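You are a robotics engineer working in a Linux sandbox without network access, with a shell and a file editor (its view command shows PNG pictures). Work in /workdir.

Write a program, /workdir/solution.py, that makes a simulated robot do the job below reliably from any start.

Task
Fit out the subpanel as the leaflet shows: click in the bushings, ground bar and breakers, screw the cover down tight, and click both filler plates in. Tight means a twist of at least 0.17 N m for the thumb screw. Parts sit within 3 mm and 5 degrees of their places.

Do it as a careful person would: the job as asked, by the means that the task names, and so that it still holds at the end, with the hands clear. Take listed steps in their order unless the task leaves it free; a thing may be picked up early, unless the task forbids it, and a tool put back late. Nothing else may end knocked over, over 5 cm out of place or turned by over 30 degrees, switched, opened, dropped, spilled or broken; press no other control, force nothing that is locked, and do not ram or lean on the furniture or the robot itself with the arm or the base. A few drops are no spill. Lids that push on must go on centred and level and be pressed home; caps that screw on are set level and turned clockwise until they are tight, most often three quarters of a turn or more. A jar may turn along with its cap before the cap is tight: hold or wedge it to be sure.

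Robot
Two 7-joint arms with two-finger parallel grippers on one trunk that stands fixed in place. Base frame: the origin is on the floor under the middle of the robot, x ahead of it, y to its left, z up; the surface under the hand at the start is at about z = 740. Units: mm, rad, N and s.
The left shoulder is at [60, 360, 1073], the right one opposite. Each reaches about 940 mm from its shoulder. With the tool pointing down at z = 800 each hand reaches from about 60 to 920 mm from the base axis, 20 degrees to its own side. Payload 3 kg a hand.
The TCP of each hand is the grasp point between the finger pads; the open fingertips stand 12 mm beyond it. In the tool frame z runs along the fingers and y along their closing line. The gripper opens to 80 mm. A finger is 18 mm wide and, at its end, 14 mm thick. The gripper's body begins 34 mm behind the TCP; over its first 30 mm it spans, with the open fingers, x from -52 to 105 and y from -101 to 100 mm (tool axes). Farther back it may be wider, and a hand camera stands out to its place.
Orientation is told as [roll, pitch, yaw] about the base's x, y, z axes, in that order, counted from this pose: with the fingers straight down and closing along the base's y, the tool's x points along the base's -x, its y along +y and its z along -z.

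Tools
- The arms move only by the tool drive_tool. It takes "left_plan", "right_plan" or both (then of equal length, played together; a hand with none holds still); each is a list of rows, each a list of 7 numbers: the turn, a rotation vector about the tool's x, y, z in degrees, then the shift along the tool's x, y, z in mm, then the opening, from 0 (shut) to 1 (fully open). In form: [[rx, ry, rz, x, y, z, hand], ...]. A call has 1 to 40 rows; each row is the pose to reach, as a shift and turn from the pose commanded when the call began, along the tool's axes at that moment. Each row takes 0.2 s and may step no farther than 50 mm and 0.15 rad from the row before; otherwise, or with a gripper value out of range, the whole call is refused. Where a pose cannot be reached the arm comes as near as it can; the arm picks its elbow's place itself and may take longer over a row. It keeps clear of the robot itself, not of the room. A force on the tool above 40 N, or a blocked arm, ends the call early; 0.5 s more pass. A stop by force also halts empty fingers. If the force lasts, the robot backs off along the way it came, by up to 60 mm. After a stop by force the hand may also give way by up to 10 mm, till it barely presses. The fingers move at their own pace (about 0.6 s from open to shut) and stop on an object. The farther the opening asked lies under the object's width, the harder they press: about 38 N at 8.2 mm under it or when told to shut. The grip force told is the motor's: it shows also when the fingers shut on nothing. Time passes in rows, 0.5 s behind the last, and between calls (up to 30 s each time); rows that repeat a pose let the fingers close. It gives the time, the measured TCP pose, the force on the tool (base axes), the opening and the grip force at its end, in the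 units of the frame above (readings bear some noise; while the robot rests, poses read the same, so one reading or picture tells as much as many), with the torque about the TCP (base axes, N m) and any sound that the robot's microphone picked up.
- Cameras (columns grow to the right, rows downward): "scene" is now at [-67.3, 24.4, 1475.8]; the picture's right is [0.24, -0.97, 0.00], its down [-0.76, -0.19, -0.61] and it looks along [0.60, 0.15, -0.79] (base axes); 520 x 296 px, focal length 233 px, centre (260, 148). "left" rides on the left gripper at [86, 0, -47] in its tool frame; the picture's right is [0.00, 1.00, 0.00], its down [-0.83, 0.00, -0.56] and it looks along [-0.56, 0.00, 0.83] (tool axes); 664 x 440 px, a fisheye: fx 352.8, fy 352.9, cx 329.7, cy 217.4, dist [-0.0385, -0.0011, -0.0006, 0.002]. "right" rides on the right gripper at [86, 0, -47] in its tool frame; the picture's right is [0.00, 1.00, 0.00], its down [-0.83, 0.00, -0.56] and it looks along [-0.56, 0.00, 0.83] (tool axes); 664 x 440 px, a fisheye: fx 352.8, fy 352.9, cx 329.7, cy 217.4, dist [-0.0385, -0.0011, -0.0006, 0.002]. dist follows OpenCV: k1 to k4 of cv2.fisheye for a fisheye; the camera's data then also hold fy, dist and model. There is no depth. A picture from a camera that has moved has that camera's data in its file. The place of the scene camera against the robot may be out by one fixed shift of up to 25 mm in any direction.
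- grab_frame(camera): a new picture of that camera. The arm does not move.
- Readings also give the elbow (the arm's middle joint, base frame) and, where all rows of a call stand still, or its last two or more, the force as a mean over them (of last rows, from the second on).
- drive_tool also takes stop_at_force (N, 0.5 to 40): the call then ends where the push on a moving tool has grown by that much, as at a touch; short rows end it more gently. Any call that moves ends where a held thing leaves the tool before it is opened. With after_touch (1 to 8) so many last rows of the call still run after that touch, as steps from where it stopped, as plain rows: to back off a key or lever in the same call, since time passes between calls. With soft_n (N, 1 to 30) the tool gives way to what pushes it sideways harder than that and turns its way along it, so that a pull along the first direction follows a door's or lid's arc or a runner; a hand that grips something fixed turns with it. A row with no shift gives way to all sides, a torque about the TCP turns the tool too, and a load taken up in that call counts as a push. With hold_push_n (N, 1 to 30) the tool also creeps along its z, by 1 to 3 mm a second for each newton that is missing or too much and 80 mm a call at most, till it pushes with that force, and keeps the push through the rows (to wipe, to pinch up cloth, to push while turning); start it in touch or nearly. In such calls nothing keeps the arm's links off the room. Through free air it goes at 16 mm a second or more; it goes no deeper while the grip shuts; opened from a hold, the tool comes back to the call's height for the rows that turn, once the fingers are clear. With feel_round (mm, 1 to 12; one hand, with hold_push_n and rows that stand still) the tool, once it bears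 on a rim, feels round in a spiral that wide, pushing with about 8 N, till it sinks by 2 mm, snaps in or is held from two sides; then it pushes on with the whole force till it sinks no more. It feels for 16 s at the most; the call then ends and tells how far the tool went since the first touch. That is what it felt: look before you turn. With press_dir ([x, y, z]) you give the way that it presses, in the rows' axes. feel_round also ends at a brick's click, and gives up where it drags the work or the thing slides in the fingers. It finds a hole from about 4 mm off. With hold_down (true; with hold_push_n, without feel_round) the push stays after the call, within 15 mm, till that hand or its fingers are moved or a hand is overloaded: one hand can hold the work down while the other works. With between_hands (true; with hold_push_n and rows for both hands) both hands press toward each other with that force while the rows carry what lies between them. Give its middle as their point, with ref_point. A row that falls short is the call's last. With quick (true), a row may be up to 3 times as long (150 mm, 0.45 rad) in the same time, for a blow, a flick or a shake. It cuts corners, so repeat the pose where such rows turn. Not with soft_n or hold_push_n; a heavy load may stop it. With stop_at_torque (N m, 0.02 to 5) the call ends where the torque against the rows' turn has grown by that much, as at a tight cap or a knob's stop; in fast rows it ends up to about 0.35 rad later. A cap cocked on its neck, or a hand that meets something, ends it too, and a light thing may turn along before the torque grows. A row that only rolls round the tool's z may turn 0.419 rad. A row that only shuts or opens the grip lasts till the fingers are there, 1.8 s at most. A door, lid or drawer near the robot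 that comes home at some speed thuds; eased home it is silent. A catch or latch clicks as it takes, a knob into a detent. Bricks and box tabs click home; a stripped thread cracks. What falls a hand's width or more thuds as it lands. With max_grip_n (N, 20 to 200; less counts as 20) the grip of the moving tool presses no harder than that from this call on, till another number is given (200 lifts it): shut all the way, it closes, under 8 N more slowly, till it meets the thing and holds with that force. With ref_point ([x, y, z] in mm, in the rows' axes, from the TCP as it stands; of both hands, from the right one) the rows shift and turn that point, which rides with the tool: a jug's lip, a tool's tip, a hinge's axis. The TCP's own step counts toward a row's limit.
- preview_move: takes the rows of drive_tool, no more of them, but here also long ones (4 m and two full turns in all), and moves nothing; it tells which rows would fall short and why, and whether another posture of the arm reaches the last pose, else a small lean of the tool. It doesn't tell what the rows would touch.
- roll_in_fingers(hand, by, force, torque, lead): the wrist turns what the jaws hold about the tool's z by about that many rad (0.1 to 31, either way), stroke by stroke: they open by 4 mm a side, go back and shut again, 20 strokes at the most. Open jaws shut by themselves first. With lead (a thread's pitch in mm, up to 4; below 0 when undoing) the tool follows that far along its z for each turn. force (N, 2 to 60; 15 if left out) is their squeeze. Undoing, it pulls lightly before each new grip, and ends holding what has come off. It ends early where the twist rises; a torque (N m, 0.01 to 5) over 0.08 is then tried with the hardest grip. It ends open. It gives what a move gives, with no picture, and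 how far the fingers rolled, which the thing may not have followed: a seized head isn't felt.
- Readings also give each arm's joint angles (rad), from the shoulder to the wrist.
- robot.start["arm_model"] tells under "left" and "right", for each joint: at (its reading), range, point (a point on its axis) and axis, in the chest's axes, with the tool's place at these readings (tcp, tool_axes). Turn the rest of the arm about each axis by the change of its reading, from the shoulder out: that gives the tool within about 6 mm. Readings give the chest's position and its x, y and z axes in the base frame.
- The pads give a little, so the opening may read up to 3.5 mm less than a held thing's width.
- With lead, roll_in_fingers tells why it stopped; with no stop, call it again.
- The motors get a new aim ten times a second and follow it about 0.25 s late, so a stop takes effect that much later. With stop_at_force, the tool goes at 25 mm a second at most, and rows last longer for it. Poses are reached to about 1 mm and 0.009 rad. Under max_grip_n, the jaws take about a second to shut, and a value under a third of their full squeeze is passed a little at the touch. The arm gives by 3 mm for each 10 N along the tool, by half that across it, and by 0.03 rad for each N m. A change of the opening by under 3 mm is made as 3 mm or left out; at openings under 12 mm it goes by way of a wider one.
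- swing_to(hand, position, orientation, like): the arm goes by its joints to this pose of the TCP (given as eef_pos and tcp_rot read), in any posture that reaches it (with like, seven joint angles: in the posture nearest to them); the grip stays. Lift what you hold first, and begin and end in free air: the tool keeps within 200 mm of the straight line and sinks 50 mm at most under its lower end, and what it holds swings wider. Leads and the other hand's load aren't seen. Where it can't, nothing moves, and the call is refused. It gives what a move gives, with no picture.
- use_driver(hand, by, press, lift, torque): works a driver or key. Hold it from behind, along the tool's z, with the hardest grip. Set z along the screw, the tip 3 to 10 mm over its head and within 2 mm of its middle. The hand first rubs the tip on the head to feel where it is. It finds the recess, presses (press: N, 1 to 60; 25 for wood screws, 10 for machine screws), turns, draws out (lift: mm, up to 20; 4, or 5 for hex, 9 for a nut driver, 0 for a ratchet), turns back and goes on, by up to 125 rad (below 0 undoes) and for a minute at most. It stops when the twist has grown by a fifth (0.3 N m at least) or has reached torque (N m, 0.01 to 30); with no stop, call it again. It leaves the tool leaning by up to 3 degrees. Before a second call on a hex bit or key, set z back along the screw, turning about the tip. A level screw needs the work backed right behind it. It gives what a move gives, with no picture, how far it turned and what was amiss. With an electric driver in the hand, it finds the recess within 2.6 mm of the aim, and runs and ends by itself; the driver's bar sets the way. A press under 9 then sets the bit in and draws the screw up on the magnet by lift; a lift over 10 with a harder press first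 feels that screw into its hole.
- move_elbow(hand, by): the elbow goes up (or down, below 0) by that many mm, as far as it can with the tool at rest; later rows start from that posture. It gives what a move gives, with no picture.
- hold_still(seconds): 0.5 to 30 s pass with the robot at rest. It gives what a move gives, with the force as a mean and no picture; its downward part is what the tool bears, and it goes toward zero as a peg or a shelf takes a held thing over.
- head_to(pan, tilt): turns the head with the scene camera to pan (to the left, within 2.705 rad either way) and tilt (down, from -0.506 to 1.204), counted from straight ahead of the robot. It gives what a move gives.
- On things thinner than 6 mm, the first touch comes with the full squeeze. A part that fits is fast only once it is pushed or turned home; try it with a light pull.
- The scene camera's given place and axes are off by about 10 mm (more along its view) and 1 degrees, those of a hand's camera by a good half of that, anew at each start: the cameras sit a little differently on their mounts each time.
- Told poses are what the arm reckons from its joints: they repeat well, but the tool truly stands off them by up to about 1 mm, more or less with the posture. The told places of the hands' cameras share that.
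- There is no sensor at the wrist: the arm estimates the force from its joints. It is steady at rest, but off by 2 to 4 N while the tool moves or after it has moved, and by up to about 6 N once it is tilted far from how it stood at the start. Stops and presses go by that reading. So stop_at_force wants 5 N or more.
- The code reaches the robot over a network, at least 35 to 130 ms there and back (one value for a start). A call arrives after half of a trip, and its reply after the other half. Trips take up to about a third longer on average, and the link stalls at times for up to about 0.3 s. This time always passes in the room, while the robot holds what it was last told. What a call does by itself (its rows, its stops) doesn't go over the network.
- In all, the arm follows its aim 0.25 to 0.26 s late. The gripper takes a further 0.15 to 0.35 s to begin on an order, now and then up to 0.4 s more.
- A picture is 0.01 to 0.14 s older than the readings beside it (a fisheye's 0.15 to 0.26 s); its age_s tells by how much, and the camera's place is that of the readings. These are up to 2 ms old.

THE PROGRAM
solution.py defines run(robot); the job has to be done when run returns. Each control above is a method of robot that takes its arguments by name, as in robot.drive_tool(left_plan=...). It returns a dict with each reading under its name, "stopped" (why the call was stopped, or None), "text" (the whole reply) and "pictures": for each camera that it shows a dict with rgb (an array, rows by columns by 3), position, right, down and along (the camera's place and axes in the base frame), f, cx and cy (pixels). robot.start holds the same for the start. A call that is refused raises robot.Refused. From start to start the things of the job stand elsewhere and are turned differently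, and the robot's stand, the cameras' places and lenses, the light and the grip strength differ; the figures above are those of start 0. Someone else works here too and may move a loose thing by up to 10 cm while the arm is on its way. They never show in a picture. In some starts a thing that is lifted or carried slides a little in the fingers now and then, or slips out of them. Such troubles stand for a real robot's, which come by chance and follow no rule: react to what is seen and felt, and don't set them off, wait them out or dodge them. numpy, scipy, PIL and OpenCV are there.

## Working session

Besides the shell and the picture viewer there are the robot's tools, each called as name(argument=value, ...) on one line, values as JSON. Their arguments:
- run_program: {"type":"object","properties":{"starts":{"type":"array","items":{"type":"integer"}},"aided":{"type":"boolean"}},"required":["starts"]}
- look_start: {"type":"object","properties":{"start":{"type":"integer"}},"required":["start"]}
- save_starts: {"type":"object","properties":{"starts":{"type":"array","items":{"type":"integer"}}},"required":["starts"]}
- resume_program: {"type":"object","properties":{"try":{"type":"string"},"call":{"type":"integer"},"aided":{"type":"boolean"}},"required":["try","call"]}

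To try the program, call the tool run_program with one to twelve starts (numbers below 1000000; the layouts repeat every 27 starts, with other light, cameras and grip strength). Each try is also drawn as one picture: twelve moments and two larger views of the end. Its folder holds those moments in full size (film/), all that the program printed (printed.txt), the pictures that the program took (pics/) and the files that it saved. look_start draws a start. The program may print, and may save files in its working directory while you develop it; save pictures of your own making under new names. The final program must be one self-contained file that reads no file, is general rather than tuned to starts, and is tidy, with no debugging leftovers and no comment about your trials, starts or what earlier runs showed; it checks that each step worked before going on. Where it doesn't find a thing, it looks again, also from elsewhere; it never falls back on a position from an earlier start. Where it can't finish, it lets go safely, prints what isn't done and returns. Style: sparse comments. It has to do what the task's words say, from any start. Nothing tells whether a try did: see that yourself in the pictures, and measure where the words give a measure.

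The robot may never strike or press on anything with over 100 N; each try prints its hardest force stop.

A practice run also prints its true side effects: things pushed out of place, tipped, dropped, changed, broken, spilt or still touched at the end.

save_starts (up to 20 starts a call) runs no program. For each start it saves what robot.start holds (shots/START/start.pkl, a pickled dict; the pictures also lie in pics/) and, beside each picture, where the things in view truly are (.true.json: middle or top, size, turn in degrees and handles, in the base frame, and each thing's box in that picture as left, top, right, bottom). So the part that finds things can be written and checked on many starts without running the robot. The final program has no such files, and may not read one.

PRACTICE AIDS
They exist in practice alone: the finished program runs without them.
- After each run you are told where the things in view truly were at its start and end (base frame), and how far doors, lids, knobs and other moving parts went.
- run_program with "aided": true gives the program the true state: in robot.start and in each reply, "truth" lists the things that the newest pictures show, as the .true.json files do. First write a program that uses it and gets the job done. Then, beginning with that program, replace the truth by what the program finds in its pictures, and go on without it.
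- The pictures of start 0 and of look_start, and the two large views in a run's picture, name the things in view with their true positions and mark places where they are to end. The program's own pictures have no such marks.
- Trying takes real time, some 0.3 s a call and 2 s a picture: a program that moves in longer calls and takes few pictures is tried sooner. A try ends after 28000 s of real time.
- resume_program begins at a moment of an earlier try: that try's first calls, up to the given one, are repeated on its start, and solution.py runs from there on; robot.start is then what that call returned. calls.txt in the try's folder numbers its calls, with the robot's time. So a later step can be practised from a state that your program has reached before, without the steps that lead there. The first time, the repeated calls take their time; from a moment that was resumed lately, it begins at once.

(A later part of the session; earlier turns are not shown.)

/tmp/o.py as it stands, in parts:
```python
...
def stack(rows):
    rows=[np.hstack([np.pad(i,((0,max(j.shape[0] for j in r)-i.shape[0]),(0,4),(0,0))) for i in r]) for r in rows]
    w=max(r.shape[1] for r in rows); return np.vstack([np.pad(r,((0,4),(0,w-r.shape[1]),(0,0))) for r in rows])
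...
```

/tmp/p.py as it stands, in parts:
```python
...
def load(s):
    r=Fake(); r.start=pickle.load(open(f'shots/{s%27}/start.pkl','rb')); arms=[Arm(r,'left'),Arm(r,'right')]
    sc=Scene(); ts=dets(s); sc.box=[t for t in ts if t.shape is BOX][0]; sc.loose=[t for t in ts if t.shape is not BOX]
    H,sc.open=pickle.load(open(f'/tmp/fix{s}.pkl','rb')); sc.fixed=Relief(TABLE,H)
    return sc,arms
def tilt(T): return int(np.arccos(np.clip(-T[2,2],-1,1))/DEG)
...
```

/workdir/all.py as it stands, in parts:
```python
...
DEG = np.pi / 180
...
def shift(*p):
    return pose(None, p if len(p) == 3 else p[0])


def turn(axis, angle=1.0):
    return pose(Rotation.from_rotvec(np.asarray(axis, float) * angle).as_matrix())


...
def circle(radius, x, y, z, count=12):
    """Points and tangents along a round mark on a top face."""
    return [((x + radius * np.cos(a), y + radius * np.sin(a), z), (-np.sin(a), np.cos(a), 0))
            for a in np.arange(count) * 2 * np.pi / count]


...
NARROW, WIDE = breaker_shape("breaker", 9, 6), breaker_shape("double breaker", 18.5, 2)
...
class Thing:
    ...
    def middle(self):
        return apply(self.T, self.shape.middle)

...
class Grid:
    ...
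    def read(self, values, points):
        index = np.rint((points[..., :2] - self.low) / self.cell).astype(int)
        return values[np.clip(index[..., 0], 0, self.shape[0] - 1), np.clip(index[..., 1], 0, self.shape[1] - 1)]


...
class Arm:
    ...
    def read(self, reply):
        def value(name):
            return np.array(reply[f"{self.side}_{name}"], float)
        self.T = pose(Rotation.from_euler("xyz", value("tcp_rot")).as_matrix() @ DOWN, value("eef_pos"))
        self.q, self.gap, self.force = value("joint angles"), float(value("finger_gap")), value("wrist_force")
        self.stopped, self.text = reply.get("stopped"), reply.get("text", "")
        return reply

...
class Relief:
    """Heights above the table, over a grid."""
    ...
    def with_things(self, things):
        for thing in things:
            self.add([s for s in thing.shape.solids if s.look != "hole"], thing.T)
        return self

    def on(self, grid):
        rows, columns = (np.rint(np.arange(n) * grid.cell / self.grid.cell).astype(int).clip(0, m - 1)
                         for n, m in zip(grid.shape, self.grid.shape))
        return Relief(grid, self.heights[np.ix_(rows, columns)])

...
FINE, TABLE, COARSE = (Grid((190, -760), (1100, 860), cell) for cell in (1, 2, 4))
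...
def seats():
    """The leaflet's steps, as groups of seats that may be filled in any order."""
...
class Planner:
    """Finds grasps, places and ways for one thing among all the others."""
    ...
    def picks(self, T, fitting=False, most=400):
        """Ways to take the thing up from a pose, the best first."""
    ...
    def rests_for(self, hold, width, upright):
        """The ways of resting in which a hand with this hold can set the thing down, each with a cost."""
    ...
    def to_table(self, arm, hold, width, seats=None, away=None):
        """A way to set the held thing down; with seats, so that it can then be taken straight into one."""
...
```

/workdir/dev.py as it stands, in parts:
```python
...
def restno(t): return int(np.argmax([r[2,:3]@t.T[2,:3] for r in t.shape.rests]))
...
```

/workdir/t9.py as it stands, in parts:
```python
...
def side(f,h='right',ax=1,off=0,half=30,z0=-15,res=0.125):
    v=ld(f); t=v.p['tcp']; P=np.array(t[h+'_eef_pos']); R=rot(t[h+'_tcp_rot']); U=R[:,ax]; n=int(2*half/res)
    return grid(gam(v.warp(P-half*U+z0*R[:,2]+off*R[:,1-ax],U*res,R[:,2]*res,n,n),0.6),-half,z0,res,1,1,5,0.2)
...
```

```bash
sleep 30; cat /tmp/p1.txt /tmp/p2.txt; pgrep -af p.py
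```

```text
28 31 s bus0r7>re7 **STUCK bar2@[783, -58]** breW2r30>re59 breW2r7>re82 bre2r15>re75 bre2r15>re75 bre2r15>re75 bre0l7>re7 bre2r14>re75 scr0r22>in22 pla0r0>re0 pla0r52>re52
29 120 s bus0r7>re7 **STUCK bar1@[748, 173]** breW2r7>re82 breW2r15>re75 bre1r7>re82 bre2l0>mo0 bre2r7>re82 bre1r22>re67 bre1r14>re75 **STUCK bre2@[754, -41]** bre1r7>re82 scr0r7>in7 scr1r0>pass>in0 pla0r15>re15 pla0l7>re7
30 33 s bar1l0>mo0 bar1r0>mo0 bar1r0>mo0 bar1r0>mo0 **STUCK bar1@[370, 40]** breW2r15>re75 breW1l7>mo7 breW1r22>re67 bre2r14>re75 bre2r22>mo22 bre2r7>re82 bre1l15>re75 bre2r22>re67 bre2r22>mo22 bre2l14>re75 bre1r15>re75 scr0r7>in7 scr0r15>in15 scr0r14>in15 pla0r22>re22
31 25 s **STUCK bar2@[676, 245]** breW2r0>mo0 breW2r22>re67 breW1r15>re75 bre2r0>mo0 bre2r14>re75 bre2r14>re75 bre2r7>mo7 bre2r14>re75 bre2r7>re82 bre2r22>mo22 bre2r7>re82 **STUCK bre1@[869, -237]** pla0l0>re0 pla0r0>re0
32 25 s bar1r15>mo14 bar0r0>mo0 bar1r0>mo0 bar1r0>mo0 **STUCK bar1@[340, 70]** breW2r14>re75 breW2r7>mo7 breW2r22>re67 bre2r22>mo22 bre2r14>re75 bre1r7>re82 bre2r22>re67 bre2l15>re75 bre1r0>mo0 bre1r7>re82 scr0r22>in22 pla0l22>re22
33 25 s bus0r15>re15 bus0r14>re14 **STUCK bar1@[767, 200]** breW2l7>re82 breW2r15>re75 bre2l15>re75 bre2r16>re75 bre1l14>re75 bre0r37>re37 bre2r22>re67 bre1r30>mo29 bre1r7>re82 scr0l14>in15 **STUCK pla0@[759, 88]**
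34 132 s bus0r30>re29 bar0l22>re22 breW2l29>mo29 breW2r7>mo7 breW2r7>mo7 breW2r7>mo7 **STUCK breW2@[370, -20]** breW1r0>mo0 breW1r14>re75 bre1r15>re75 bre2r7>re82 bre1r14>re75 **STUCK bre2@[569, -221]** bre2r15>re75 bre2r15>re75 scr0r22>in22 scr1r7>pass>in0 pla0r22>re22 **STUCK pla0@[715, 87]**
35 17 s bus0r30>re29 **STUCK bar2@[748, 203]** breW2r7>mo7 breW2r44>re45 breW2l15>re75 bre1r22>re67 bre2r15>re75 bre2l7>mo7 bre2r14>re75 bre1l7>re82 scr0r14>in14 pla0r15>re14
36 18 s **STUCK bar1@[560, 173]** breW2r14>re75 breW1l0>mo0 breW1l30>re59 bre2r14>re75 bre2r14>re75 bre1r0>mo0 bre1l7>re82 bre1r14>re75 bre2r15>re75 bre1r14>re75 scr0r7>in7 pla0l15>re15 **STUCK pla0@[712, 41]**
37 118 s bus0r15>re14 bar1l15>pass>re0 breW2l44>re45 breW2l14>re75 bre2l0>mo0 bre2l7>re82 bre1l15>re75 bre1l15>re75 bre2r15>re75 bre2r14>re75 bre1r7>re82 scr1r0>pass>in0 pla0r30>re29 pla0l15>re15
38 138 s **STUCK bar2@[771, 210]** breW2r0>mo0 breW2r22>re67 bre1l7>re82 bre2l14>re75 bre1r14>re75 bre1l22>mo22 bre1r7>re82 bre2r14>re75 bre1r7>re82 scr0r44>in44 scr1r0>pass>in0 scr1l29>pass>in0 pla0l14>re14 pla0r7>re7
39 24 s **STUCK bar2@[717, 10]** breW2r14>re75 breW2l45>mo45 breW2l14>re75 bre2r14>re75 bre2l14>re75 bre2r0>mo0 bre2l14>re75 bre1r14>re75 **STUCK bre2@[909, -187]** bre2r22>re67 scr0r14>in15 pla0l22>re22 pla0l22>re22
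41 51 s bus0r14>re15 **STUCK bus0@[912, -227]** bar2r0>mo0 bar1r0>mo0 bar1r0>mo0 bar1r0>mo0 **STUCK bar1@[340, 70]** breW2r7>mo7 breW2r7>re82 breW1l0>mo0 breW1l0>mo0 breW1l0>mo0 breW1l0>mo0 **STUCK breW1@[370, -20]** bre1r7>re82 bre2l15>mo14 bre2l0>mo0 bre2l0>mo0 bre2l0>mo0 **STUCK bre2@[370, 10]** bre1r14>re75 bre1r7>mo7 bre1l14>re75 bre2r7>re82 **STUCK bre1@[755, -39]** scr0r7>in7 scr0r15>in15 **STUCK pla0@[717, 64]**
42 37 s bus0r14>re14 bus0r14>re14 **STUCK bar1@[726, 121]** breW2r0>mo0 breW2r7>re82 breW2r14>re75 bre1r15>re75 bre2r14>re75 bre2r7>re82 bre2r14>re75 bre2r7>re82 bre2l14>re75 scr0l22>in22 pla0l22>re22 **STUCK pla0@[721, -13]**
43 36 s bar1l15>pass>re0 breW2r44>re45 bre1r0>mo0 bre1l7>re82 bre2l15>re75 bre2l7>re82 bre1r15>re75 bre2r7>mo7 bre2l7>re82 bre1r14>re75 scr0r7>in7 pla0l22>re22 **STUCK pla0@[714, -64]**
44 20 s bus0r15>re14 **STUCK bar1@[793, 246]** breW1l7>mo7 breW1r14>re75 bre2l15>re75 bre1r14>re75 bre2r14>re75 bre2r15>re75 bre1r7>re82 scr0r7>in7 scr0r22>in22 scr0r37>in37 pla0l7>re7 pla0l14>re14
45 112 s bus0r7>re7 **STUCK bar2@[774, 140]** breW2r22>re67 breW2l7>mo7 breW2r14>re75 bre2l15>re75 bre2r7>mo7 bre2r14>re75 bre1r14>re75 bre2r7>re82 bre2r14>re75 bre1l15>re75 scr0l7>in7 scr0r7>in7 scr1r0>pass>in0 pla0l22>re22 **STUCK pla0@[729, -31]**
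46 91 s bus0r30>re29 breW2r14>re75 breW1l7>re82 bre2r14>re75 bre2r7>re82 bre2r7>re82 bre1l14>re75 bre2r0>mo0 bre2l22>re67 bre1r0>mo0 bre1r7>re82 scr0r14>in14 scr0r15>in15 scr1r0>pass>in0 **STUCK pla0@[788, 4]** **STUCK pla0@[843, -86]**
47 64 s bus0r22>re22 bar1l0>mo0 bar0l0>mo0 bar1l0>mo0 bar1l0>mo0 **STUCK bar1@[370, -20]** breW2l45>mo45 breW2l7>re82 bre2r7>mo7 bre2r7>re82 bre2r14>re75 bre1r14>re75 bre2l0>mo0 bre2l7>re82 bre2r22>re67 bre2r14>re75 scr0r7>in7 scr1r37>pass>in0 pla0r22>re22 pla0r22>re22
48 19 s **STUCK bar1@[717, 200]** breW1r14>re75 breW2l22>re67 bre1r45>mo45 bre1r7>re82 bre2l7>re82 bre2r7>re82 bre2l14>re75 bre2r14>re75 bre1r0>mo0 bre1r22>re67 scr0r8>in7 **STUCK scr2@[892, -77]** pla0l14>re14 pla0l7>re7
49 25 s bus0r7>re7 **STUCK bar1@[755, 8]** breW2r14>re75 breW2l0>mo0 breW2r14>re75 bre2r0>mo0 bre2r22>re67 bre2r15>re75 bre1r15>re75 bre2l7>re82 bre2r14>re75 bre2r22>mo22 bre2r14>re75 scr0r22>in22 pla0l14>re14
50 34 s bus0r14>re14 bar1l7>mo7 bar1r0>mo0 bar1r0>mo0 bar1r0>mo0 **STUCK bar1@[340, 160]** breW1l52>mo52 breW1l7>mo7 breW1r7>re82 bre2r0>mo0 bre2l7>re82 bre2r14>re75 bre1r7>re82 bre2l14>re75 bre1r22>re67 scr0r7>in7 scr2l22>in67 **STUCK pla0@[725, 7]**
51 120 s bus0r14>re14 bar1l14>mo14 bar0r0>mo0 bar1r0>mo0 bar1r0>mo0 **STUCK bar1@[340, 100]** breW2r14>re75 breW2r0>mo0 breW2r14>re75 bre2r0>mo0 bre2r7>re82 bre1r7>mo7 bre1r0>mo0 bre1r0>mo0 bre1r0>mo0 **STUCK bre1@[370, 40]** bre1l14>re75 bre2r14>re75 bre2r14>re75 bre1r22>re67 scr1r0>pass>in0 pla0l29>re29 **STUCK pla0@[648, 263]**
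52 29 s bus0r30>re29 bus0l7>re7 **STUCK bar1@[774, 237]** breW2r14>re75 breW1l22>re67 bre1r14>re75 bre2r0>mo0 bre2l14>re75 bre1r22>re67 bre2l7>re82 bre2l7>mo7 bre2r7>re82 bre1r14>re75 scr0r30>in30 pla0r22>re22 **STUCK pla0@[705, 102]**
53 26 s bus0r14>re15 bar2l14>pass>re0 breW2l22>re67 breW2l15>mo15 breW2r7>re82 bre1r7>re82 bre2l15>mo14 bre2r0>mo0 bre2r22>re67 bre1r0>mo0 bre1r22>re67 bre2r14>re75 bre1l14>re75 bre2r7>mo7 bre2l22>re67 scr0l14>in15 pla0l22>re22 pla0l22>re22
```

```bash
cd /workdir; export OMP_NUM_THREADS=1 OPENBLAS_NUM_THREADS=1; cat > /tmp/q.py <<'E'
exec(open('/tmp/p.py').read().split("if __name__")[0])
sc,arms=load(27); G=seats()
t=[t for t in sc.loose if t.shape is NARROW and restno(t)==1][0]
for yaw in range(0,360,45):
    t.T=shift(370,130,740)@turn(Z,yaw*DEG)@NARROW.rests[1]
    P=Planner(sc,arms,t); t0=time.time(); picks=P.picks(t.T); t1=time.time()
    rested=[(r[0][0]+p.cost,p) for p in picks[:300] for r in [P.rests_for(p.hold,p.width,True)] if r]
    print(yaw,len(picks),len(rested),round(t1-t0,1),round(time.time()-t1,1),[(p.arm.side[0],tilt(p.T),int(p.width),round(float(c),1)) for c,p in sorted(rested,key=lambda o:o[0])[:6]])
    for c,p in sorted(rested,key=lambda o:o[0])[:2]:
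        t0=time.time(); s=P.to_table(p.arm,p.hold,p.width); s2=P.to_table(p.arm,p.hold,p.width,G[4]); print('    ',s and tilt(s.T),s2 and (tilt(s2.T),s2.T[:3,3].round()),round(time.time()-t0,1))
E
python /tmp/q.py; tail -1 /tmp/p1.txt
```

```text
0 87 0 1.8 0.0 []
45 86 4 0.3 0.0 [('r', 7, 42, 2.1), ('r', 14, 42, 2.6), ('l', 7, 42, 2.7), ('l', 14, 42, 2.8)]
     82 (82, array([363., 134., 792.])) 0.3
     75 (75, array([363., 130., 793.])) 0.2
90 85 6 0.2 0.0 [('r', 22, 42, 2.6), ('r', 14, 42, 2.7), ('l', 22, 42, 2.9), ('r', 7, 42, 3.1), ('l', 14, 42, 3.2), ('l', 7, 42, 3.3)]
     67 (67, array([363., 134., 795.])) 0.2
     75 (75, array([363., 130., 793.])) 0.2
135 86 4 0.3 0.0 [('r', 14, 42, 2.3), ('r', 22, 42, 2.3), ('r', 7, 42, 2.3), ('l', 7, 42, 3.2)]
     75 (75, array([364., 133., 793.])) 0.3
     67 (67, array([368., 138., 795.])) 0.2
180 100 5 0.3 0.0 [('r', 14, 42, 1.9), ('r', 7, 42, 2.1), ('r', 22, 42, 2.8), ('l', 14, 42, 2.8), ('l', 7, 42, 3.3)]
     75 (75, array([364., 133., 793.])) 0.3
     82 (82, array([362., 130., 792.])) 0.2
225 81 5 0.3 0.0 [('r', 7, 42, 2.3), ('r', 22, 42, 2.4), ('r', 14, 42, 2.5), ('l', 14, 42, 2.6), ('l', 7, 42, 3.1)]
     82 (82, array([363., 134., 792.])) 0.3
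     67 (67, array([368., 138., 795.])) 0.2
270 81 2 0.2 0.0 [('r', 7, 42, 2.2), ('r', 14, 42, 2.5)]
     82 (82, array([363., 134., 792.])) 0.3
     75 (75, array([361., 130., 793.])) 0.2
315 91 4 0.3 0.0 [('r', 7, 42, 2.1), ('l', 7, 42, 2.1), ('l', 14, 42, 2.6), ('r', 14, 42, 2.6)]
     82 (82, array([363., 134., 792.])) 0.2
     82 (82, array([336., 153., 792.])) 0.2
40 23 s bar1l14>pass>re0 breW1l15>re75 breW2l7>mo7 breW2l30>re59 bre2r15>re75 bre1r14>re75 bre2l14>re75 bre2r14>re75 bre2r7>re82 scr0l7>in7 pla0l15>re15 **STUCK pla0@[752, 249]**
```

```bash
cd /workdir; export OMP_NUM_THREADS=1 OPENBLAS_NUM_THREADS=1; cat > /tmp/q.py <<'E'
exec(open('/tmp/p.py').read().split("if __name__")[0])
cases=[(29,754,-41),(31,869,-237),(34,569,-221),(39,909,-187),(41,912,-227),(41,755,-39),(46,788,4),(46,843,-86),(48,892,-77),(39,717,10),(48,717,200),(42,726,121),(27,709,252),(51,648,263),(40,752,249)]
ims=[]
for s,x,y in cases:
    sc,arms=load(s); t=min(sc.loose,key=lambda t:np.linalg.norm(t.middle[:2]-(x,y)))
    n=[len(Planner(sc,arms,t,without=w).picks(t.T)) for w in ((),sc.loose)]
    H=sc.fixed.on(FINE).with_things(sc.things).heights
    sc.fixed=Relief(TABLE); n.append(len(Planner(sc,arms,t,without=sc.loose).picks(t.T)))
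    print(s,t.name,restno(t),n)
    H=np.pad(H,200); i,j=int(x-190+200),int(y+760+200); im=cv2.applyColorMap(np.uint8(np.clip(H[i-130:i+130,j-130:j+130],0,110)*2.3),cv2.COLORMAP_TURBO)[::-1,::-1].copy()
    cv2.putText(im,f'{s} {n}',(3,250),0,0.45,(255,255,255)); cv2.circle(im,(130,130),2,(255,255,255),-1); ims.append(im)
cv2.imwrite('/tmp/a.png',stack([ims[k:k+5] for k in range(0,len(ims),5)]))
E
python /tmp/q.py
```

```text
29 yellow breaker 2 [0, 0, 0]
31 blue breaker 1 [0, 0, 15]
34 red breaker 2 [0, 9, 9]
39 yellow breaker 2 [0, 0, 8]
41 bushing 0 [0, 4, 29]
41 blue breaker 1 [0, 0, 0]
46 filler plate 0 [0, 0, 0]
46 filler plate 0 [2, 2, 2]
48 thumb screw 2 [0, 0, 2]
39 ground bar 2 [0, 0, 0]
48 ground bar 1 [0, 0, 0]
42 ground bar 1 [0, 0, 0]
27 filler plate 0 [0, 0, 0]
51 filler plate 0 [2, 2, 2]
40 filler plate 0 [0, 0, 0]
```

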